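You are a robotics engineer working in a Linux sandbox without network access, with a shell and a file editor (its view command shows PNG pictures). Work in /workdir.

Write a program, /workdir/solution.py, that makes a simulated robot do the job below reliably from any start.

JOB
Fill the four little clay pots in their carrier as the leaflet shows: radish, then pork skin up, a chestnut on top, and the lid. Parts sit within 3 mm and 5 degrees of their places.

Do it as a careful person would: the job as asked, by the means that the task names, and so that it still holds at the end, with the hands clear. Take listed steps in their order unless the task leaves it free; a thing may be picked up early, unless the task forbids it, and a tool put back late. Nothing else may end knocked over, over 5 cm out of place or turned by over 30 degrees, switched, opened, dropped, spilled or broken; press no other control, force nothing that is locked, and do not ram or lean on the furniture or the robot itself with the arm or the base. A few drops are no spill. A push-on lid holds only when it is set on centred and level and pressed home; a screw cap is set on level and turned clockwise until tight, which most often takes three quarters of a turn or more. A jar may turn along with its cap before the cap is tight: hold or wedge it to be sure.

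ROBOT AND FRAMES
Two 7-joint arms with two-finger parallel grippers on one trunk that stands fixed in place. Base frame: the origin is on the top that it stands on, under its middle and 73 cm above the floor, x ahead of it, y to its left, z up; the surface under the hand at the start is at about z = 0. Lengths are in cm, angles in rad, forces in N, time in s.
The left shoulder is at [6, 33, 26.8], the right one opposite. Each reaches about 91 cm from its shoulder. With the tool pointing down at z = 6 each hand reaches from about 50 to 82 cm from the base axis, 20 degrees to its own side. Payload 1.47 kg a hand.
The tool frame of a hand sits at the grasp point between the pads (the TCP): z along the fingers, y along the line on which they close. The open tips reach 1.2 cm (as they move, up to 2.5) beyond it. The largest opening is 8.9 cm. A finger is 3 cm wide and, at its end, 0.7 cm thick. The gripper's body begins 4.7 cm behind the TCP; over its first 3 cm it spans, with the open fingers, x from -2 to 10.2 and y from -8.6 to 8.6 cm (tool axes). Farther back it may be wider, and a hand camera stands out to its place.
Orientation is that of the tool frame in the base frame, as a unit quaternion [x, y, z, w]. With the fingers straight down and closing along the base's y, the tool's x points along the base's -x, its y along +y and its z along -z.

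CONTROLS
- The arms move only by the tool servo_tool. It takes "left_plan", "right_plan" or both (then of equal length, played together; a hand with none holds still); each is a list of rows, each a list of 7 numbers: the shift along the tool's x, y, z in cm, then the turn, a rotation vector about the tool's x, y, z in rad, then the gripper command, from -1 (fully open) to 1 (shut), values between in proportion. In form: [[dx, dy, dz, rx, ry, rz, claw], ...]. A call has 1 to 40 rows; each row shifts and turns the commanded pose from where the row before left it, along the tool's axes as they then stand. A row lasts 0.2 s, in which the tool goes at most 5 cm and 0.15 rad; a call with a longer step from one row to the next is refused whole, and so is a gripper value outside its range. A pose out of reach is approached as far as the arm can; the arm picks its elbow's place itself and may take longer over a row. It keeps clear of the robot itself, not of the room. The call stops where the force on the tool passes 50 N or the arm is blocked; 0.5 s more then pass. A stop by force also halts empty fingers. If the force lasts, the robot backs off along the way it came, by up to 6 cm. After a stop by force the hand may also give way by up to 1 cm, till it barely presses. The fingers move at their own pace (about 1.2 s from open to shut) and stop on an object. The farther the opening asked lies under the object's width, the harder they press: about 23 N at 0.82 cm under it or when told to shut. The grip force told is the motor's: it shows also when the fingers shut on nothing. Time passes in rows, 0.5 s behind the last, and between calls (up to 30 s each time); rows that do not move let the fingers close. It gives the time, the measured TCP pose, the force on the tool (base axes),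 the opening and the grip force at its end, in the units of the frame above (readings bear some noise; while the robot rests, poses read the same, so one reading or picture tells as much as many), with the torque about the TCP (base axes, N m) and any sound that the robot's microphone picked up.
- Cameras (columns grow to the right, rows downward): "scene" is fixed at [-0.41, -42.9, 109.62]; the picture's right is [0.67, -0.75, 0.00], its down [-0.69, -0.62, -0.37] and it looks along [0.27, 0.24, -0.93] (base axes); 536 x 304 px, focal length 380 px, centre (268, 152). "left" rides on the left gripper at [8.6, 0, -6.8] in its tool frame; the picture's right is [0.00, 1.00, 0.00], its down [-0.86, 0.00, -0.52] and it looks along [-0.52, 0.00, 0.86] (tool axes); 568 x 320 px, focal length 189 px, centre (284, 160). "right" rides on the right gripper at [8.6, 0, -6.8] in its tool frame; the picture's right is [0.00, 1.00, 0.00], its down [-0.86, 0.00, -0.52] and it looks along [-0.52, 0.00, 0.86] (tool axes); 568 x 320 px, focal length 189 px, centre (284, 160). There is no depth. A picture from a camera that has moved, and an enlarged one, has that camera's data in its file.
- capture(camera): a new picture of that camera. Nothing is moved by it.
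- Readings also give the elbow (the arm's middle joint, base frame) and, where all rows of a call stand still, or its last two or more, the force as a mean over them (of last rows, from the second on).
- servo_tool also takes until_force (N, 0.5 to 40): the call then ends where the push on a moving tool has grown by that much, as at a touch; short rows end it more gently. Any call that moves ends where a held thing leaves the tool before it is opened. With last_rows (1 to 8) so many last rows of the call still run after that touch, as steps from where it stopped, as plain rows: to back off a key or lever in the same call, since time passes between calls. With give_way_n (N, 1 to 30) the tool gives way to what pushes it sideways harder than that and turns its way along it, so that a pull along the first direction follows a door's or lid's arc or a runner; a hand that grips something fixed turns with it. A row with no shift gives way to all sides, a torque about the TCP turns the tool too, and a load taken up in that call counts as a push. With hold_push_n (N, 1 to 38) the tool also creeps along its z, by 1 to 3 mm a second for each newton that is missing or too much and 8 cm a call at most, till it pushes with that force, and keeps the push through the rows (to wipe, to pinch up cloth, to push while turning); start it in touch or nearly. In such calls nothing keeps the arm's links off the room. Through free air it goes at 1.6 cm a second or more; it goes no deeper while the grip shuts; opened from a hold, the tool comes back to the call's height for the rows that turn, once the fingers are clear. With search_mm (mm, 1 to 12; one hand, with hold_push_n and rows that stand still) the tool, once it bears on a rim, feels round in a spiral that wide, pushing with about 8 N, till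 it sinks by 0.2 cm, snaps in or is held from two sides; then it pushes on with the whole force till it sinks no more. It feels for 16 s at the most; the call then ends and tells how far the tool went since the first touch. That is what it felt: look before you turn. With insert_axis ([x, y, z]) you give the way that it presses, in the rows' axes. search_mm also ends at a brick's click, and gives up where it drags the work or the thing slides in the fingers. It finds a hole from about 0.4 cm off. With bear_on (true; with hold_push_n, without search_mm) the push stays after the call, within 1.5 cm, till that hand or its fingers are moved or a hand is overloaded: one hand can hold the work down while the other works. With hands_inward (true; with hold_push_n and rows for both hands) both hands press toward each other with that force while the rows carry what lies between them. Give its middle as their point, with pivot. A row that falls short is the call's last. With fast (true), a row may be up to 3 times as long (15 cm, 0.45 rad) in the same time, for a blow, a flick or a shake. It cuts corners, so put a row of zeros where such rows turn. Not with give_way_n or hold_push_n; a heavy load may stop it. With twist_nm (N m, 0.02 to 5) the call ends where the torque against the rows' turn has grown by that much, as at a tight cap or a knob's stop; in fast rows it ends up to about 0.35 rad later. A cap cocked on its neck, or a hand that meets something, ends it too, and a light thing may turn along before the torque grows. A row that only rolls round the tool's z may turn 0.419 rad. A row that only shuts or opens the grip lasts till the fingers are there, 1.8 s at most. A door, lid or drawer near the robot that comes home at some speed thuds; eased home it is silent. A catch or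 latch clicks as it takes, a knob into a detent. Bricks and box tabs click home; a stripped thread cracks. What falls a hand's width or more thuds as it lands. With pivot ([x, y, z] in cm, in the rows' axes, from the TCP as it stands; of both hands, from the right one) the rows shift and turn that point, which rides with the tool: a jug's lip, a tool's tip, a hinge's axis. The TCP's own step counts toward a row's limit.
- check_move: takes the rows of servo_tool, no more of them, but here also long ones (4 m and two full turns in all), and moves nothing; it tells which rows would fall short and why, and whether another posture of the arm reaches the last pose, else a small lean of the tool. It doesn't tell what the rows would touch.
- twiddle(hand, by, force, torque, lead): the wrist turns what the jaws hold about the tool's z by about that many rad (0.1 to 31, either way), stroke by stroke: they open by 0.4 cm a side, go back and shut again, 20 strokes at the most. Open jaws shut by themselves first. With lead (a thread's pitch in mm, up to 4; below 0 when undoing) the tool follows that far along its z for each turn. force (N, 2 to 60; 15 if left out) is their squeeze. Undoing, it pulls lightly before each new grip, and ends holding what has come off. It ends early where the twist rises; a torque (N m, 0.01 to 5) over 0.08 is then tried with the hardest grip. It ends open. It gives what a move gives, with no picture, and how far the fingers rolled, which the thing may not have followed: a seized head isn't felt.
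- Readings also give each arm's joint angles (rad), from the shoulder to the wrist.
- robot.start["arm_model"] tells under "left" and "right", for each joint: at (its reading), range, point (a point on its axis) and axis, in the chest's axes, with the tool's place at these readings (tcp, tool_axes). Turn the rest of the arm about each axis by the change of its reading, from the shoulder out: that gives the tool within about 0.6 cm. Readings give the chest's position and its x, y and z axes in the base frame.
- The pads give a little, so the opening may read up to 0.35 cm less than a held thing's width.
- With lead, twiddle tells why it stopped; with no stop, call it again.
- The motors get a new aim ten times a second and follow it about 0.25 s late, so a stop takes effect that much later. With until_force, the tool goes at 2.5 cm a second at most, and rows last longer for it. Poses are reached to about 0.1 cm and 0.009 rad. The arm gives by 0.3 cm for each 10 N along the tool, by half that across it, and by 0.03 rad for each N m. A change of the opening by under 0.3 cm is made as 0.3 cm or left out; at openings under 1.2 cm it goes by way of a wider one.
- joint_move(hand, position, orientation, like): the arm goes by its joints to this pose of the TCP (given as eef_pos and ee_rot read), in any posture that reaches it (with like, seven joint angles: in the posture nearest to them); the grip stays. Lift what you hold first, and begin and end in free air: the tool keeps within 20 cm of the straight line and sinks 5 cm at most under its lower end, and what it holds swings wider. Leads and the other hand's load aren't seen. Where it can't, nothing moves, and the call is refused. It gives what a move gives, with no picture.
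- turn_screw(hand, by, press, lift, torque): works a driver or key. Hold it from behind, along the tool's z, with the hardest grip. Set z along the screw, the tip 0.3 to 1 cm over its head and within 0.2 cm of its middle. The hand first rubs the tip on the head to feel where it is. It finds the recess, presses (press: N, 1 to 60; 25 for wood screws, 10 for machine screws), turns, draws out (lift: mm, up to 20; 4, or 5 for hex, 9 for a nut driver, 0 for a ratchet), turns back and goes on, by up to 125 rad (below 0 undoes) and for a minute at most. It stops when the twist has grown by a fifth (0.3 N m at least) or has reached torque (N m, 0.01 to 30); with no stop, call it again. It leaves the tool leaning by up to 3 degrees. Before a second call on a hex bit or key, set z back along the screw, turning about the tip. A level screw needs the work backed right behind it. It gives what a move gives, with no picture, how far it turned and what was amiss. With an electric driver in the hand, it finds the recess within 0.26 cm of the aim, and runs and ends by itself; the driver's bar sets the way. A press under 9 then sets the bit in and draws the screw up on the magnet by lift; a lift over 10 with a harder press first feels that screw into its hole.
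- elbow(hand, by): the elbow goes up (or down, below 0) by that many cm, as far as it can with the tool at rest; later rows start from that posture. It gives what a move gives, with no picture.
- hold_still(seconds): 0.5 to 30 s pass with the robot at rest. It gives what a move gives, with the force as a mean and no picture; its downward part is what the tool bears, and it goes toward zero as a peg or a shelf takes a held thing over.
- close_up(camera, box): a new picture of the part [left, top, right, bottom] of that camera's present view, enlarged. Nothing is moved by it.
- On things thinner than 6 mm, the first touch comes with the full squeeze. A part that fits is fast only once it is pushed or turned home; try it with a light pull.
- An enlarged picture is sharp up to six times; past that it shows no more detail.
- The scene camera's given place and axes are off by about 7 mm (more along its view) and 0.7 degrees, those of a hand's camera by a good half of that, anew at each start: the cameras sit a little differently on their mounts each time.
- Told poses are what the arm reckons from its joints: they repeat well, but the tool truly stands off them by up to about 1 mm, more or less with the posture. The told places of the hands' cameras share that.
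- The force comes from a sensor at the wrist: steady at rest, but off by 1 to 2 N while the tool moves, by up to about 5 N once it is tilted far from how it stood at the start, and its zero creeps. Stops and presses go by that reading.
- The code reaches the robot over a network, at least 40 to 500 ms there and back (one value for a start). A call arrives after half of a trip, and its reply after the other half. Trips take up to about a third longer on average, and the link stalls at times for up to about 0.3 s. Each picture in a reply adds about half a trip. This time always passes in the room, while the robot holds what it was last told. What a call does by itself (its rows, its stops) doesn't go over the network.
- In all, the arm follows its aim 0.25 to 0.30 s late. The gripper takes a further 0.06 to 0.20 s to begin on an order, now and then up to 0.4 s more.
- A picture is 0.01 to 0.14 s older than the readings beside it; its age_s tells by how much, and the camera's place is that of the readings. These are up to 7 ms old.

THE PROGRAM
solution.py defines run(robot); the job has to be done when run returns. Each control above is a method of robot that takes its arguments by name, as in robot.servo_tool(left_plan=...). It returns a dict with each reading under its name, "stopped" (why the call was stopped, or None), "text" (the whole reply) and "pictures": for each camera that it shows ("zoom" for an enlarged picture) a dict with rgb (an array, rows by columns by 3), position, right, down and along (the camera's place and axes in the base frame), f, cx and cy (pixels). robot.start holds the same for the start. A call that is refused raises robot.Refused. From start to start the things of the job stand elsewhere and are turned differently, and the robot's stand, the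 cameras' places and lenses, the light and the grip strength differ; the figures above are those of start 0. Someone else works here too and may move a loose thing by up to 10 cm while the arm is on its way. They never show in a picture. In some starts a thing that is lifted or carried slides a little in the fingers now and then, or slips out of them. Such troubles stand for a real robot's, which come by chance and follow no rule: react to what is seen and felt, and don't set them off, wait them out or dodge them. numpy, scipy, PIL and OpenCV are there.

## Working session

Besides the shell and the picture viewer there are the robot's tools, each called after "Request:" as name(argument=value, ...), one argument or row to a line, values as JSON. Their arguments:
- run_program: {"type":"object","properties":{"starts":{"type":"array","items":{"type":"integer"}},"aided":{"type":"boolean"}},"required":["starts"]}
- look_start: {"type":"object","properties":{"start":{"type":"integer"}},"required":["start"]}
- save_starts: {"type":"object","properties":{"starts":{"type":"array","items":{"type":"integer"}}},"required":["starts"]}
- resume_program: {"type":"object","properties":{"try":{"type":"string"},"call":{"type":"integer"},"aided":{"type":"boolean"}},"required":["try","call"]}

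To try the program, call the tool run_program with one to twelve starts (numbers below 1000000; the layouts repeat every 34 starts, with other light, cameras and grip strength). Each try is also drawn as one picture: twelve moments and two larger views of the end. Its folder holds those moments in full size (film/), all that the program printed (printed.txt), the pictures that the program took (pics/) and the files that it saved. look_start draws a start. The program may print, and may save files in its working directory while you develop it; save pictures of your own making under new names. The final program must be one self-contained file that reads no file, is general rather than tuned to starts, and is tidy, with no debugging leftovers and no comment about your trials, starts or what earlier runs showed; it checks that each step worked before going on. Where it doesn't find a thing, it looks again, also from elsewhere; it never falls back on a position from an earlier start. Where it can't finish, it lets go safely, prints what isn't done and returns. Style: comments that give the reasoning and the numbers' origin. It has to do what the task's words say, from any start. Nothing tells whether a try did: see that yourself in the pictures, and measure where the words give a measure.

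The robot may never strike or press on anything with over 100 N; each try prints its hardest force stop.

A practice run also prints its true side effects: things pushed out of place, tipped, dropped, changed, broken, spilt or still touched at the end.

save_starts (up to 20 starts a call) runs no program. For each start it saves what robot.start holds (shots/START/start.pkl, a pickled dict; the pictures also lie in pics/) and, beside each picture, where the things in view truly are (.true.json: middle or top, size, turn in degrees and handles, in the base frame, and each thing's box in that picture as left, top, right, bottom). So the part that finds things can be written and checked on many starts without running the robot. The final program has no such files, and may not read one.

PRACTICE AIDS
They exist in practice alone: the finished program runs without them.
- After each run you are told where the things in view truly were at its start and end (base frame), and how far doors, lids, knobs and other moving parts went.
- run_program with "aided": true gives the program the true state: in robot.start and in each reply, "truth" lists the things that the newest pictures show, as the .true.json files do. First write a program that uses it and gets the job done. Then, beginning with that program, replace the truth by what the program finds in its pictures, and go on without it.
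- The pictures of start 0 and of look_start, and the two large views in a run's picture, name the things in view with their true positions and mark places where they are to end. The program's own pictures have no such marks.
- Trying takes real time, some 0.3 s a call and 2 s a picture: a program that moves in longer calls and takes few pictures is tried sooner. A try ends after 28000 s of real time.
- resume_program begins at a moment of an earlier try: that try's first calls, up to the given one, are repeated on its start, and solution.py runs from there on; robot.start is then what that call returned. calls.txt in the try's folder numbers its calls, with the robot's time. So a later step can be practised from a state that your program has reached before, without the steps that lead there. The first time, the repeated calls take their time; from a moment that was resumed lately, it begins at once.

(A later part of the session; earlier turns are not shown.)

```bash
cd /workdir/dev; sed -n '481,$p' src/d_job.py
```

```text
    def put(self, recess):
        arm, kind = self.arm, self.arm.load.kind
        stack, target = self.stacks[recess], self.target(kind, recess)
        top = max([CARRIER.height] + [t.T[2, 3] + t.kind.height for t in stack])
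        ways = []
        for T in cheapest_first(self.set_downs(arm.load, target, self.terrain(stack), arm.present_twist())):
            tips = apply(T, hand_skin(round(arm.grip.width, 1)))[:, 2].min()
            # Round a radish the fingers get only 0.8 into the pot, so it drops the rest, flat.
            end = raised(T, top - 0.7 - tips) if kind is RADISH else T
            ways.append([raised(T, top + GAP - kind.seat), end,
                         raised(T, max(top, kind.seat + kind.height) + 1 - tips)])
        way = arm.travel(ways, self.terrain())
        if way is None:
            raise OutOfReach(f"found no way to bring the {kind.name} to its place")
        hover, end, clear = way
        if (kind, recess) not in self.alarms and not self.carrier_stays([arm.snap()]):
            self.alarms.add((kind, recess))
            self.doubt = True
            raise Setback("the carrier is not where it was")
        # Food is let go 1 mm up, so as not to shove what it lies on; clay goes on till it bears.
        touched = arm.feel(raised(end, 0.1), 0.25, 3) if kind in FOOD else arm.feel(raised(end, -0.5), 0.12, 3)
        print("touch", touched, np.round(arm.T[:3, 3] - end[:3, 3], 2))  # DBG
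        if arm.T[2, 3] > end[2, 3] + 1.0:
            # Round food it may be the fingers that bear on the pot.  Clay has slid in the grip
            # and stands on something: it is safer let go than lifted again.
            self.doubt = True
            if kind in FOOD:
                arm.straight(hover)
            else:
                arm.lost, arm.load = arm.carried(), None
            raise Setback(f"the {kind.name} met something on its way down")
        arm.load = None
        self.register(Thing(kind, target))
        arm.jaws(arm.grip.release)
        arm.back_off(clear)

    def put_back(self):
        """Sets the load down where it came from, or, failing that, right below."""
        arm = self.arm
        origin, self.origin = self.origin, None
        if origin is not None and arm.travel([[raised(origin, 2.5), origin]], self.terrain()):
            arm.feel(raised(origin, -0.3), 0.15, 3)
        else:
            foot = apply(arm.T @ arm.load.T, arm.load.kind.points)[:, 2].min()
            arm.feel(raised(arm.aim, -foot - 0.3), 0.2, 3)
        thing, arm.load = arm.carried(), None
        self.register(thing)
        self.mishaps.append(thing)
        arm.jaws(arm.grip.release)

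    def register(self, thing):
        """Notes a part that has been let go: in its place if it is near one, else as loose."""
        for recess in self.waiting(thing.kind):
            if apart(thing.T, self.target(thing.kind, recess)) < 1.5:
                self.stacks[recess].append(thing)
                return self.unchecked.append(recess)
        self.loose.append(thing)

    def after_slip(self):
        """The part may have fallen into its place, or have jolted what was near."""
        arm = self.arm
        lost, arm.lost = arm.lost, None
        near = [i for i in range(4) if apart(lost.T, self.target(POT, i)) < 9]
        self.measured -= set(itertools.product(self.arms, near))
        self.unchecked += [i for i in near if self.stacks[i] and i not in self.unchecked]
        below = [i for i in self.waiting(lost.kind) if apart(lost.T, self.target(POT, i)) < 5]
        if below:
            self.stacks[below[0]].append(Thing(lost.kind, self.target(lost.kind, below[0])))
            self.unchecked = below + [i for i in self.unchecked if i not in below]
            self.mishaps.append(lost)
        else:
            self.lose(lost)
        arm.jaws(arm.grip.release)      # shut fingers could hook a pot's wall
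        arm.back_off(raised(arm.aim, 7))

    # ---- a part that has gone astray

    def look_round(self, point, radius):
        """Enlarged pictures from above and from three sides."""
        arm, distance = self.arm, 14 + radius / 2
        views = self.view_from(self.camera_poses(point, FROM_ABOVE, distance), point, radius)
        for twist in (1.1, PI, 2 * PI - 1.1)[::1 if arm.present_twist() < PI else -1]:
            headings = arm.bearing(point) + twist + np.array([0, 0.4, -0.4])
            views += self.view_from(self.camera_poses(point, ASLANT, distance, headings), point, radius)
        if len(views) < 2:
            raise OutOfReach("found no way to look round a lost part")
        return views

    def search(self, lead):
        """The part as it lies now, in whatever attitude, if it is near where it was last seen."""
        kind, known = lead.kind, [t for t in self.loose if apart(t.T, lead.T) > 1.5]
        self.loose = list(known)
        self.detect(self.wide_view(lead.middle, 28), kind)
        news = [t for t in self.loose if apart(t.T, lead.T) < 18
                and not any(old.kind is t.kind and apart(old.T, t.T) < 2 for old in known)]
        self.loose = [t for t in self.loose if t not in news]       # they may be bits of it
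        hints = sorted((t for t in news if t.kind is kind), key=lambda t: -t.score)[:2]
        terrain = self.terrain()
        for hint, spread in [(t, 3) for t in hints] + [(lead, 7)]:
            point = hint.middle
            point[2] = terrain.under(point, 2.0).clip(0, 7) + kind.middle[2]
            views = self.look_round(point, spread + kind.radius)
            masks = [view.free.copy() for view in views]
            for (view, free), other in itertools.product(zip(views, masks), self.loose):
                view.paint(free, apply(other.T, other.kind.points), 0.4)
            guesses = candidates(kind, point, spread, views, masks, terrain)
            thing = locate_toppled(guesses, views, self.things())
            print("search", show(hint), show(thing), thing.extent)  # DBG
            if thing.score > kind.sure - 0.2:
                views += self.look(thing, ASLANT, FROM_ABOVE)
                thing = locate_toppled([thing] + guesses[:4], views, self.things())
                print("closer", show(thing), thing.extent)  # DBG
            if thing.score > kind.sure - 0.08:
                self.loose = [t for t in self.loose if norm(t.middle - thing.middle) > kind.radius]
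                return thing
        return None

    def grabs(self, thing):
        """A grip and its ways to take a thing however it lies, such that it can be stood up."""
        arm, kind, terrain, found = self.arm, thing.kind, self.terrain([thing]), []
        chance = np.random.default_rng(len(self.duds))      # after a failure, another way comes first
        for grip in kind.grips:
            # Near the top, leaning pads only reach a thing with their lower part.
            for yaw, pitch, aside, deeper in itertools.product(
                    grip.yaws, np.radians(range(-180, 180, 10)), (0, 0.8, -0.8), (0, 0.7)):
                hold = grip.hold(yaw, pitch, aside, deeper)
                T = thing.T @ hold
                if T[2, 2] > -0.45 or abs(T[2, 1]) > 0.6 or not self.room(T, grip.opening, terrain):
                    continue
                room = min(self.room(T @ pose((0, 0, -back)), grip.opening, terrain) for back in (0, 3, 7))
                if room:
                    tilt_left = abs(pitch - np.clip(pitch, *LEANS))
                    cost = 4 * tilt_left + 0.5 * abs(pitch) + np.arccos(-T[2, 2]) + 2 * abs(T[2, 1]) \
                        + abs(aside) - deeper + 0.3 / room + arm.strain(T)
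                    found.append((cost + chance.random() * self.failures(thing), (grip, hold)))
        sound = (entry for entry in cheapest_first(found) if goes_round(kind, *entry))
        sound = list(itertools.islice(sound, 40))
        if not sound:
            raise OutOfReach(f"the fingers find no room round the {kind.name}")
        best = sound[0][0]
        return best, [[thing.T @ hold @ pose((0, 0, -7)), thing.T @ hold]
                      for grip, hold in sound if grip is best]

    def bare_spots(self, thing):
        """Places near a thing where the pictures show nothing else than the top, 2.5 all round it.
        They lie within 28 of the carrier's line, so that the hand stays off other people's things."""
        arm, y, radius = self.arm, self.carrier.T[1, 3], thing.kind.radius + 2.5
        places = grid(np.arange(14, self.leaflet[0] - 12), np.arange(y - 28, y + 28), (0,))
        terrain = self.terrain([thing])
        places = places[terrain.under(places, radius) == 0]
        # The arm leans its hand best about 38 from the shoulder, and needs room for it.
        costs = norm(places - thing.T[:3, 3]) + 2 * abs(norm((places - arm.shoulder)[:, :2]) - 38) \
            + 3 * sum(terrain.under(places, margin).clip(0, 8) for margin in (7.0, 11.0))
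        places = places[np.argsort(costs)]
        discs = places[:, None] + np.vstack([ring(k * radius / 5, 0, 16) for k in range(1, 6)])
        bare, seen = np.zeros((2, len(places)), bool)
        for _ in range(3 if len(places) else 0):
            for view in self.wide_view(places[np.argmin(seen)], 30):
                others = np.ones_like(view.free)
                view.paint(others, apply(thing.T, thing.kind.points), 0.4)
                pixels = view.project(discs)
                tone = norm(sample(view.tones, pixels) * TONE_WEIGHTS * (1, 1, 0.3))
                bare |= ((tone * sample(others, pixels) < 0.2) & view.sees(pixels)).mean(1) > 0.95
                seen |= view.sees(pixels).all(1)
            if bare.any():
                return places[bare][::3][:12]
        raise OutOfReach("found no bare place on the top")

    def set_aside(self, thing):
        """Sets a part on the bare top, as nearly upright as the hand can lean.  It falls onto
        its foot from there; one that lay upside down has to be taken a second time."""
        arm, kind = self.arm, thing.kind
        grip, ways = self.grabs(thing)
        spots = self.bare_spots(thing)
        self.pick(thing, grip, ways)
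        up = arm.load.T[:3, 2]
        wanted, terrain, found = np.arctan2(-up[0], -up[2]), self.terrain(), []
        print("aside", show(thing), "pitch %.2f" % wanted, spots[0])  # DBG
        for (rank, spot), heading, share in itertools.product(enumerate(spots), HEADINGS[::2], (1, 0.7)):
            R = pointing(heading, share * np.clip(wanted, *LEANS))
            T = pose(spot - R @ arm.load.middle, R)
            T = raised(T, -apply(T, arm.cloud())[:, 2].min())
            way = [raised(T, 3), raised(T, 0.1), raised(T, 0.5) @ pose((0, 0, -7))]
            if all(self.room(stop, grip.opening, terrain) > 0.2 for stop in way):
                cost = 0.3 * abs(arm.twist(T) - arm.present_twist()) + arm.strain(way[2]) \
                    + 0.1 * rank + 8 * (1 - share) * abs(wanted)
                found.append((cost, way))
        way = arm.travel(cheapest_first(found), terrain)
        if way is None:
            raise OutOfReach(f"found no way to set the {kind.name} down")
        arm.feel(way[1], 0.2, 3)
        thing, arm.load = arm.carried(), None
        self.loose.append(thing)
        self.lose(thing)
        arm.jaws(grip.opening)
        arm.back_off(way[2])

    def retrieve(self):
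        """Finds a lost part, and sees to it that it stands upright where it can be taken."""
        thing = self.search(self.leads[-1])
        self.leads.pop()
        if thing is None:
            return
        self.loose.append(thing)
        if tilt_of(thing.T) < 0.12 and thing.T[2, 3] < CARRIER.height + 0.3:
            thing.T = pose(thing.T[:3, 3], about_z(yaw_of(thing.T)))
            return
        self.lose(thing)        # till it is in the hand
        try:
            self.set_aside(thing)
        except Setback:
            self.duds.append(thing)
            raise

    # ---- checking and correcting

    def measure_pot(self, recess, views):
        old = self.stacks[recess][0]
        pot = fit(old, views, self.masks(views, old), (1, 1, 0.1, 0.004, 0.004, 0.1))
        print("pot", show(old), show(pot))  # DBG
        if pot.score < 0.5:
            self.doubt = True
            raise Setback("a pot is not where it was")
        old.T = pot.T
        self.measured.add((self.arm.side, recess))

    def look_into(self, recess):
        views = self.look(Thing(POT, raised(self.stacks[recess][0].T, 2)), FROM_ABOVE, spare=0)
        self.measure_pot(recess, views)
        return views

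    def inspect(self, recess):
        """The top part of a stack as it really lies, whether it is seated, and the pictures."""
        guess = self.stacks[recess][-1]
        kind = guess.kind
        if kind in FOOD:
            views = self.look_into(recess)
            thing = refit(guess, views, self.masks(views, guess), (1, 1, 1.5, 0.004, 0.004, 0.3))
            print("raw", show(thing))  # DBG
            # One picture tells the distance badly: go along the line of sight to the known height.
            sight = apply(thing.T, (0, 0, kind.height)) - views[0].camera[:3, 3]
            thing.T[:3, 3] += sight * (kind.seat - thing.T[2, 3]) / sight[2]
            thing.score *= looks_red(thing, views[0]) == (kind is PORK)     # or it is what lies below
        else:
            views = self.look(guess, ASLANT, FROM_ABOVE)
            thing = refit(guess, views, self.masks(views, guess), ANY_WAY)
        level = tilt_of(thing.T) < TURN_LIMIT and abs(thing.T[2, 3] - kind.seat) < 0.25
        return thing, level, views

    def drag(self, thing, target):
        """Open fingers cannot get round radish or pork in the pot, but shut ones can push on
        its top with 4 N and slide it along."""
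        arm, kind = self.arm, thing.kind
        terrain = self.terrain()
        tip = apply(thing.T, (0, 0, kind.height + 2.45))
        poses = [pose(tip, pointing(heading)) for heading in np.r_[heading_of(arm.aim), HEADINGS]]
        poses = [T for T in poses if abs(arm.twist(T) - PI) < PI - 0.6 and not arm.cramp(T)]
        arm.opening = 0
        way = arm.travel([[raised(T, 11.5 - tip[2]), T] for T in poses], terrain)
        if way is None:
            raise OutOfReach(f"found no way to push the {kind.name}")
        hover, contact = way
        arm.jaws(0)
        if not arm.feel(raised(contact, 0.5), 0.5, 3) and arm.feel(raised(contact, -0.4), 0.08, 2):
            start, shift = arm.aim, (target - thing.T)[:3, 3] * (1, 1, 0)
            shift *= 1 + 0.09 / max(norm(shift), 0.15)      # arm and pads give by about 1 mm
            angle = wrap(yaw_of(target) - yaw_of(thing.T), kind.period) if kind.period else 0
            shares = np.clip(np.arange(-2, 9) / 6, 0, 1)     # at rest first, till the push is there
            arm.play([pose(start[:3, 3] + s * shift, about_z(s * angle) @ start[:3, :3])
                      for s in shares], hold_push_n=4)
        arm.back_off(raised(arm.aim, hover[2, 3] - arm.aim[2, 3]))

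    def settle(self, recess):
        """Measures the top part of a stack, and accepts it or corrects it."""
        stack = self.stacks[recess]
        thing, level, views = self.inspect(recess)
        kind = thing.kind
        if thing.score < kind.sure - 0.1:
            print("missing", show(thing))  # DBG
            self.unchecked.remove(recess)
            self.lose(stack.pop())
            raise Setback(f"the {kind.name} is not in its place")
        stack[-1] = thing
        target = self.target(kind, recess)
        homes = [self.target(POT, recess), stack[0].T][kind is LID:]
        shift = max(apart(thing.T, home) for home in homes)
        angle = abs(wrap(yaw_of(thing.T) - yaw_of(target), kind.period)) if kind.period else 0
        good = level and shift < SHIFT_LIMIT + 0.1 * (kind is LID) and angle < TURN_LIMIT
        print("placed", show(thing), "shift %.2f yaw %.1f" % (shift, np.degrees(angle)), "" if good else "CORRECT")  # DBG
        if good or self.corrections[kind, recess] >= 4:
            if not good:
                print(f"A {kind.name} stays {shift:.2f} cm and {np.degrees(angle):.1f} degrees off.")
            self.unchecked.remove(recess)
            self.measured.add((self.arm.side, recess))
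            return
        self.corrections[kind, recess] += 1
        if kind in (RADISH, PORK):
            return self.drag(thing, target)
        self.unchecked.remove(recess)
        self.loose.append(stack.pop())
        try:
            self.pick(thing, kind.grips[0], self.grasps(thing, recess, views))
        except Setback:
            self.loose.remove(thing)
            self.register(thing)
            raise
        self.put(recess)

    # ---- the whole

    def place(self, kind):
        guess = self.find_part(kind)
        # The farthest recess first, so that nothing has to be carried past finished work.
        recess = max(self.waiting(kind), key=lambda i: apart(self.target(kind, i), guess.T))
        if kind is not POT and (self.arm.side, recess) not in self.measured:
            self.look_into(recess)
        try:
            thing, views = self.examine(guess)
            ways = self.grasps(thing, recess, views)
            if self.failures(thing) > bool(ways):
                return self.set_aside(thing)
            self.pick(thing, kind.grips[0], ways)
        except Setback:
            self.duds.append(guess)
            raise
        self.put(recess)

    def take_handy_arm(self):
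        """Pots and radish lie to the left, the rest to the right."""
        self.take_arm("left" if (self.kind in (POT, RADISH)) != self.swap_arms else "right")

    def step(self):
        """Does the most urgent thing.  False when there is nothing left to do."""
        fresh = [arm for arm in self.arms.values() if arm.saw_carrier is None]
        if self.arm.lost:
            self.after_slip()
        elif self.arm.load:
            self.put_back()
        elif self.leaflet is None:
            self.find_station()
        elif self.doubt:
            self.check_carrier()
        elif fresh:
            self.take_arm(fresh[0].side)
            self.calibrate()
        elif self.leads:
            self.take_handy_arm()
            self.retrieve()
        elif self.unchecked:
            self.take_handy_arm()
            self.settle(self.unchecked[0])
        elif self.next_kind():
            self.kind = self.next_kind()
            print("==", self.kind.name, self.robot.n, self.robot.time)  # DBG
            self.take_handy_arm()
            self.place(self.kind)
        else:
            return False
        return True

    def progress(self):
        return sum(map(len, self.stacks)) - len(self.unchecked)

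    def work(self):
        """Goes on till all is done, or till 30 steps have been taken with no part gained."""
        best, steps = 0, 0
        while steps < 30:
            try:
                if not self.step():
                    return
            except self.setbacks as setback:
                print("SETBACK", self.robot.n, end=" ")  # DBG
                __import__("traceback").print_exc(file=__import__("sys").stdout) if not isinstance(setback, Setback) else 0  # DBG
                print("Trying again:", setback)
                self.swap_arms ^= isinstance(setback, OutOfReach)
            steps += 1
            if self.progress() > best:
                best, steps, self.swap_arms = self.progress(), 0, False

    def leave(self):
        """Sets down what is still held and takes the hand away."""
        for action in (self.put_back, self.put_back, self.park):
            try:
                if self.arm.load or action == self.park:
                    action()
            except self.setbacks as setback:
                print("Held up:", setback)

    def report(self):
        for level, kind in enumerate(STEPS):
            missing = sum(len(stack) - (i in self.unchecked) <= level for i, stack in enumerate(self.stacks))
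            if missing:
                print(f"Not done: {missing} of the 4 places still lack their {kind.name}.")
        if self.progress() == 4 * len(STEPS):
            print("All four pots are filled and lidded.")
        print("done", [len(s) for s in self.stacks], "time", self.robot.time)  # DBG


def run(robot):
    job = Job(robot)
    try:
        job.work()
    finally:
        job.leave()
        job.report()
```

```bash
cd /workdir/dev; cat src/a_shapes.py; cat ed.py; cat debug.py | head -120; cat sum.sh; cat st.py
```

```text
"""Fill four clay pots in their carrier as the leaflet shows.

The order is the leaflet's: the pots into the recesses with their ears in line,
then radish, pork (skin up, square to the carrier), chestnuts and lids.

Only the hand cameras are used.  A wide picture says roughly where things are;
the known shape of a thing is then fitted to its outline in enlarged pictures:
before it is picked up, while it is held, and after it has been set down.
Lengths are in cm, angles in rad, poses are 4 x 4 matrices in the base frame.
"""
import itertools
from collections import Counter
from contextlib import suppress
from dataclasses import dataclass
from functools import lru_cache

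import cv2
import numpy as np
from scipy.ndimage import gaussian_filter1d
from scipy.optimize import least_squares
from scipy.spatial import ConvexHull
from scipy.spatial.transform import Rotation

PI = np.pi


class Setback(Exception):
    """A step did not work out; the scene is looked at afresh and the step tried again."""


class OutOfReach(Setback):
    """This arm has no way to do the step; the other one may."""


# ---------------------------------------------------------------- geometry

def turn(vector):
    return Rotation.from_rotvec(vector).as_matrix()


def turn_vector(R):
    return Rotation.from_matrix(R).as_rotvec()


def about_z(angle):
    c, s = np.cos(angle), np.sin(angle)
    return np.array([[c, -s, 0], [s, c, 0], [0, 0, 1]])


def pose(place=(0, 0, 0), R=np.eye(3)):
    T = np.eye(4)
    T[:3, :3], T[:3, 3] = R, place
    return T


def apply(T, points):
    return np.asarray(points) @ T[:3, :3].T + T[:3, 3]


def inverse(T):
    return pose(-T[:3, :3].T @ T[:3, 3], T[:3, :3].T)


def raised(T, height):
    return pose((0, 0, height)) @ T


def wrap(angle, period=2 * PI):
    return (angle + period / 2) % period - period / 2


def yaw_of(T):
    """The turn about the vertical that is left when the tilt is taken out."""
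    return np.arctan2(T[1, 0] - T[0, 1], T[0, 0] + T[1, 1])


def tilt_of(T):
    return np.arccos(np.clip(T[2, 2], -1, 1))


def norm(vectors):
    return np.linalg.norm(vectors, axis=-1)


def apart(A, B):
    """Level distance between two poses."""
    return norm(A[:2, 3] - B[:2, 3])


def cheapest_first(entries):
    return [item for _, item in sorted(entries, key=lambda entry: entry[0])]


def grid(*axes):
    return np.stack(np.meshgrid(*axes, indexing="ij"), -1).reshape(-1, len(axes)).astype(float)


def ring(radius, z, count=48):
    a = np.arange(count) * 2 * PI / count
    return np.stack([radius * np.cos(a), radius * np.sin(a), np.full(count, float(z))], 1)


def lathe(*profile):
    return np.vstack([ring(radius, z) for radius, z in profile])


def square(half, corner, z):
    """A level square with rounded corners."""
    arc = ring(corner, z, 24)[:7] + [half - corner, half - corner, 0]
    return np.vstack([arc @ about_z(k * PI / 2).T for k in range(4)])


# ---------------------------------------------------------------- the things

@dataclass(eq=False)
class Grip:
    """A way to hold a thing."""
    touch: float            # height above its foot at which the pads take it
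    depth: float            # how far beyond the TCP that point lies on the pads
    width: float            # the jaws' reading when it is held
    opening: float          # the openings asked: to go round it, to hold it, to let it go
    squeeze: float
    release: float
    yaws: tuple = tuple(range(0, 360, 15))      # of the hand against the thing, in degrees

    def hold(self, yaw, pitch, aside=0.0, deeper=0.0):
        """The hand's pose in the thing's own frame."""
        return pose((0, 0, self.touch), pointing(np.radians(yaw), pitch)) \
            @ pose((aside, 0, deeper - self.depth))


@dataclass(eq=False)
class Kind:
    """A shape, with its origin under its middle, and the ways to hold it.

    Sizes were measured in enlarged pictures and by the width of the jaws.
    """
    name: str
    colour: str
    solids: list            # convex bodies, the main one first
    marks: list = ()        # edges that show inside the outline
    period: float = 0       # it looks the same after this turn; 0 for a round thing
    seat: float = 0         # height of its foot when in place
    sure: float = 0.7       # its outline scores 0.07 or more above this; look-alikes stay below
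    grips: list = ()        # the first one puts it in place; others serve when it has toppled

    def __post_init__(self):
        self.points = np.vstack(self.solids)
        self.height = self.points[:, 2].max()
        self.radius = norm(self.solids[0][:, :2]).max()
        self.middle = np.array([0, 0, self.solids[0][:, 2].max() / 2])


# The recesses lie 10.4 apart, 3.7 in radius and 1 deep, in a board 21.2 square and 2 thick.
RECESSES = grid((5.2, -5.2), (5.2, -5.2), (0,))
CARRIER = Kind("carrier", "bamboo", [square(10.6, 1.2, 2.0)],
               [ring(3.7, 2.0) + place for place in RECESSES], period=PI / 2)

# The ears span 9.4, more than the jaws open: the pads stay 45 degrees or more away from them.
EAR = np.vstack([grid((3.7, 4.5), (-0.9, 0.9), (4.85, 5.05)), grid((3.7, 4.7), (-0.7, 0.7), (4.85, 5.05)),
                 grid((3.7, 4.5), (-0.7, 0.7), (4.7, 5.2))])
POT = Kind("pot", "clay",
           [lathe((3.0, 0), (3.37, 0.8), (3.8, 2.2), (3.98, 6.09), (3.89, 6.2)), EAR, EAR * (-1, 1, 1)],
           [ring(3.52, 6.15)], period=PI, seat=1.0,
           grips=[Grip(5.6, 0, 7.87, 8.9, 0, 8.9, (0, 180, 20, 200, -20, 160, 40, 220, -40, 140)),
                  Grip(2.8, 0.9, 7.7, 8.9, 0, 8.9)])

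# Food is held 0.2 under its width, which the motor tells as 4 to 7 N.
RADISH = Kind("radish", "white", [lathe((1.95, 0), (2.1, 0.15), (2.1, 1.35), (1.95, 1.5))],
              seat=1.6, sure=0.67, grips=[Grip(1.15, 2.0, 4.19, 5.4, 4.0, 4.6)])

PORK = Kind("pork", "skin",
            [np.vstack([square(1.28, 0.25, 0), square(1.66, 0.52, 0.5),
                        square(1.66, 0.59, 2.35), square(1.33, 0.4, 2.59)])],
            period=PI / 2, seat=3.1, sure=0.63,
            grips=[Grip(1.5, 1.9, 3.3, 4.4, 3.12, 3.8, (0, 90, 180, 270))])

# The hull of a chestnut lying on its flat side with its tip along x, in tenths of a mm.
# Its width has a minimum at each grip listed, so the jaws do not turn it as they close.
CHESTNUT = Kind("chestnut", "gold", [np.array([
    [23, 57, 0], [-68, 50, 3], [30, -59, 6], [-47, -80, 8], [-18, 139, 22], [14, 131, 22],
    [-70, 124, 28], [91, -57, 30], [-122, -60, 30], [-153, 8, 34], [-125, 89, 35], [103, 62, 42],
    [133, -15, 54], [-82, -117, 56], [-12, -133, 58], [127, -41, 61], [135, 26, 64],
    [22, 139, 65], [-159, 30, 74], [-130, -97, 87], [117, 54, 92], [-48, -141, 94],
    [-152, -40, 101], [-91, -126, 104], [110, -72, 108], [44, 128, 110], [92, -88, 119],
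    [23, -131, 120], [119, -35, 123], [-114, 101, 125], [-135, 54, 134], [-4, 135, 135],
    [-43, -132, 146], [-98, 104, 147], [-38, 121, 161], [93, -3, 167], [-81, -98, 168],
    [-118, 0, 173], [66, -50, 173], [59, 43, 178], [-51, -90, 180], [-97, 14, 192],
    [-58, 65, 194], [-34, -20, 204]]) / 100],
    period=2 * PI, seat=5.7, sure=0.72,
    grips=[Grip(0.9, 1.9, 2.7, 3.6, 2.7, 3.3, (-43, 137, 20, 200, -82, 98))])

# The lid's plug, 0.6 tall, has about 1 mm of play in the pot's bore.  It is held by its knob,
# or across its rim when the knob is underneath.
LID = Kind("lid", "clay",
           [lathe((3.4, 0), (4.0, 0.62), (4.02, 0.9), (3.0, 1.45), (1.0, 2.0)),
            lathe((0.6, 2.5), (0.95, 2.9), (0.95, 3.45), (0.7, 3.7))],
           seat=6.6, sure=0.63,
           grips=[Grip(3.2, 1.6, 1.88, 3.6, 0, 3.2), Grip(0.8, 0.9, 7.95, 8.9, 0, 8.9)])

STEPS = [POT, RADISH, PORK, CHESTNUT, LID]
FOOD = [RADISH, PORK, CHESTNUT]
TRAY, RIM = 0.48, 1.0       # the heights of the food trays' floors and rims


@dataclass(eq=False)
class Thing:
    kind: Kind
    T: np.ndarray
    score: float = 0        # how well it matched the pictures, 0 to 1
    extent: int = 0         # how many points of its outline were in sight

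    @property
    def middle(self):
        return apply(self.T, self.kind.middle)


def hand_bodies(width):
    """The hand as convex bodies in the tool frame: pads, their backs, links, housing, camera."""
    tip = np.interp(width, (0, 3, 4.2, 5.8, 8, 8.9), (2.45, 2.5, 2.39, 2.2, 1.58, 1.25))
    y = width / 2
    finger = [grid((-1.55, 1.55), (y, y + 0.7), (tip - 4.1, tip)),
              grid((-0.9, 0.9), (y, y + 1.35), (tip - 4.1, tip - 0.85)),
              np.vstack([grid((-1.55, 1.55), (y, y + 1.6), (tip - 4.0,)),
                         grid((-1.55, 1.55), (2.5, min(y + 5, 8.6)), (tip - 7.4, -8))])]
    return finger + [body * (1, -1, 1) for body in finger] + [
        grid((-2.2, 3.9), (-5.3, 5.3), (-15, -4.7)),
        grid((3.9, 11.3), (-2.2, 2.2), (-11, -6.3)),
        grid((-5.9, -2.2), (-3, 3), (-13, -8)),
        grid((-5, 5), (-5, 5), (-32, -15))]
def sub(f,a,b,n=1):
    f='/workdir/dev/src/'+f; s=open(f).read(); assert a in s,(f,a); open(f,'w').write(s.replace(a,b) if n==0 else s.replace(a,b,n))
def between(f,a,b,new):
    f='/workdir/dev/src/'+f; s=open(f).read(); i=s.index(a); j=s.index(b,i) if b else len(s); open(f,'w').write(s[:i]+new+s[j:])


# ================= dev only
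import pickle as _pk, time as _time
_LOG = []; _REAL = {}; _TRUTH = {}
_snap = Arm.snap
class _Spy:
    def __init__(s, r): s._r = r; s.start = r.start; s.Refused = r.Refused; s.n = 0; s.last = None; s.time = 0
    def __getattr__(s, name):
        f = getattr(s._r, name)
        def call(**kw):
            s.n += 1; t0 = _time.time(); r = f(**kw); _REAL[name] = _REAL.get(name, 0) + _time.time() - t0; s.last = r; s.time = r.get('time_s', s.time)
            if name == 'check_move' and 'every row is in reach' not in r['text']: print('   CHECK', s.n, r['text'][:260].replace('\n', ' '))
            if name == 'servo_tool' and r['stopped']: print('   STOP', s.n, r['stopped'][:150], r['left_force'], r['right_force'])
            if name == 'servo_tool' and ('ound' in r['text']): print('   SOUND', s.n, [l for l in r['text'].split('\n') if 'ound' in l])
            return r
        return call
def _snap2(self, point=None, radius=None):
    v = _snap(self, point, radius); r = self.robot.last
    pic = list(r['pictures'].values())[0]
    v.n = self.robot.n; print('   pic', v.n, 'elbow', np.round(self.elbow)) if self.elbow[2] < 42 else 0; v.truth = r.get('truth')
    _LOG.append(dict(n=v.n, side=self.side, pic={k: pic[k] for k in pic if k != 'rgb'}, T=self.T, width=self.width, mount=self.mount, wood=self.wood,
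                     point=point, truth=v.truth, things=[(t.kind.name, t.T.copy(), t.score) for t in _JOB[0].things()],
                     load=self.load and (self.load.kind.name, self.load.T), leaflet=_JOB[0].leaflet, stacks=[len(s) for s in _JOB[0].stacks]))
    return v
Arm.snap = _snap2
_JOB = []
_init = Job.__init__
def _init2(self, robot):
    _init(self, robot); _JOB[:] = [self]
Job.__init__ = _init2
def show(t): return '%s(%.2f,%.2f,%.2f|%.0f t%.0f s%.2f)' % (t.kind.name, *t.T[:3, 3], np.degrees(yaw_of(t.T)), np.degrees(tilt_of(t.T)), t.score)
_run = run
def run(robot):
    t0 = _time.time()
    import sys, io
    out = sys.stdout; buf = open('log.txt', 'w'); sys.stdout = buf
    try: _run(_Spy(robot))
    except Exception:
        import traceback; traceback.print_exc(file=buf)
    finally:
        buf.write('real %s cpu %.0f\n' % ({k: round(v) for k, v in _REAL.items()}, _time.process_time()))
        sys.stdout = out; buf.close(); _pk.dump(_LOG, open('log.pkl', 'wb'))
        L = open('log.txt').read().strip().split('\n')
        print(L[-2][:150], '| real %.0f s' % (_time.time() - t0))
def _freeze(job):
    ids = {}
    def enc(x):
        if isinstance(x, Thing): return ('T', ids.setdefault(id(x), len(ids)), x.kind.name, x.T.tolist(), float(x.score))
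        if isinstance(x, Kind): return ('K', x.name)
        if isinstance(x, Grip): return None
        if isinstance(x, Arm): return ('A', x.side)
        if isinstance(x, np.ndarray): return ('N', x.tolist())
        if isinstance(x, np.generic): return x.item()
        if isinstance(x, Counter): return ('C', [(enc(k), v) for k, v in x.items()])
        if isinstance(x, dict): return ('D', [(k, enc(v)) for k, v in x.items() if k not in ('robot', 'arms', 'setbacks')])
        if isinstance(x, (list, tuple, set)): return (type(x).__name__, [enc(v) for v in x])
        return x
    return enc(dict(job=job.__dict__, left=job.arms['left'].__dict__, right=job.arms['right'].__dict__))
_STATES = {}
_step = Job.step
def _step2(self):
    _STATES[self.robot.n] = _freeze(self); _pk.dump(_STATES, open('states.pkl', 'wb'))
    return _step(self)
Job.step = _step2
#!/bin/bash
# sum.sh RUN : the notable lines of each start
for d in $(ls -d /workdir/runs/$(printf %03d $1)_start* | sort -t t -k3 -n); do echo "--- $(basename $d) $(grep -c CHECK $d/log.txt) checks | $(grep '^done' $d/log.txt)"; grep -E "DROP|search|closer|aside [a-z]*\(|SETBACK|CORRECT|slip at|missing|Held up|Error|ALARM|SOUND|Not done" $d/log.txt | cut -c1-130 | head -${2:-8}; done
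# final truth of each part against its place, over all pictures of a run
import sys,glob; sys.path.insert(0,'/workdir/dev')
from rep import *
N={'little clay pot':POT,'radish round':RADISH,'braised pork square':PORK,'glazed chestnut':CHESTNUT,'little clay lid':LID}
def final(run):
    L=load(run); last={}; car=None
    for l in L:
        for x in l['truth'] or []:
            if x['name']=='bamboo carrier': car=x
        for x in l['truth'] or []:
            k=N.get(x['name'])
            if k and car:
                C=pose((*car['centre'][:2],0),about_z(np.radians(car['yaw']))); p=apply(inverse(C),x['centre'])
                d=norm(RECESSES[:,:2]-p[:2]); r=d.argmin()
                if d[r]<1.5 and abs(p[2]-k.seat-k.height/2)<0.9: last[k.name,r]=(d[r],np.degrees(wrap(np.radians(x['yaw']-car['yaw']),k.period or 1e-9)),x['tilt'])
    return last
if __name__=='__main__':
  for f in sorted(glob.glob('/workdir/runs/%03d_start*'%int(sys.argv[1])),key=lambda f:int(f.split('start')[1])):
    s=f.split('start')[1]; F=final(sys.argv[1]+'.'+s); out=[]
    for k in STEPS:
        v=np.array([F[k.name,r] for r in range(4) if (k.name,r) in F])
        out.append('%s %d %.2f %.0f t%.0f'%(k.name[:4],len(v),*abs(v).max(0)) if len(v) else k.name[:4]+' 0')
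    print(s,' | '.join(out))
```

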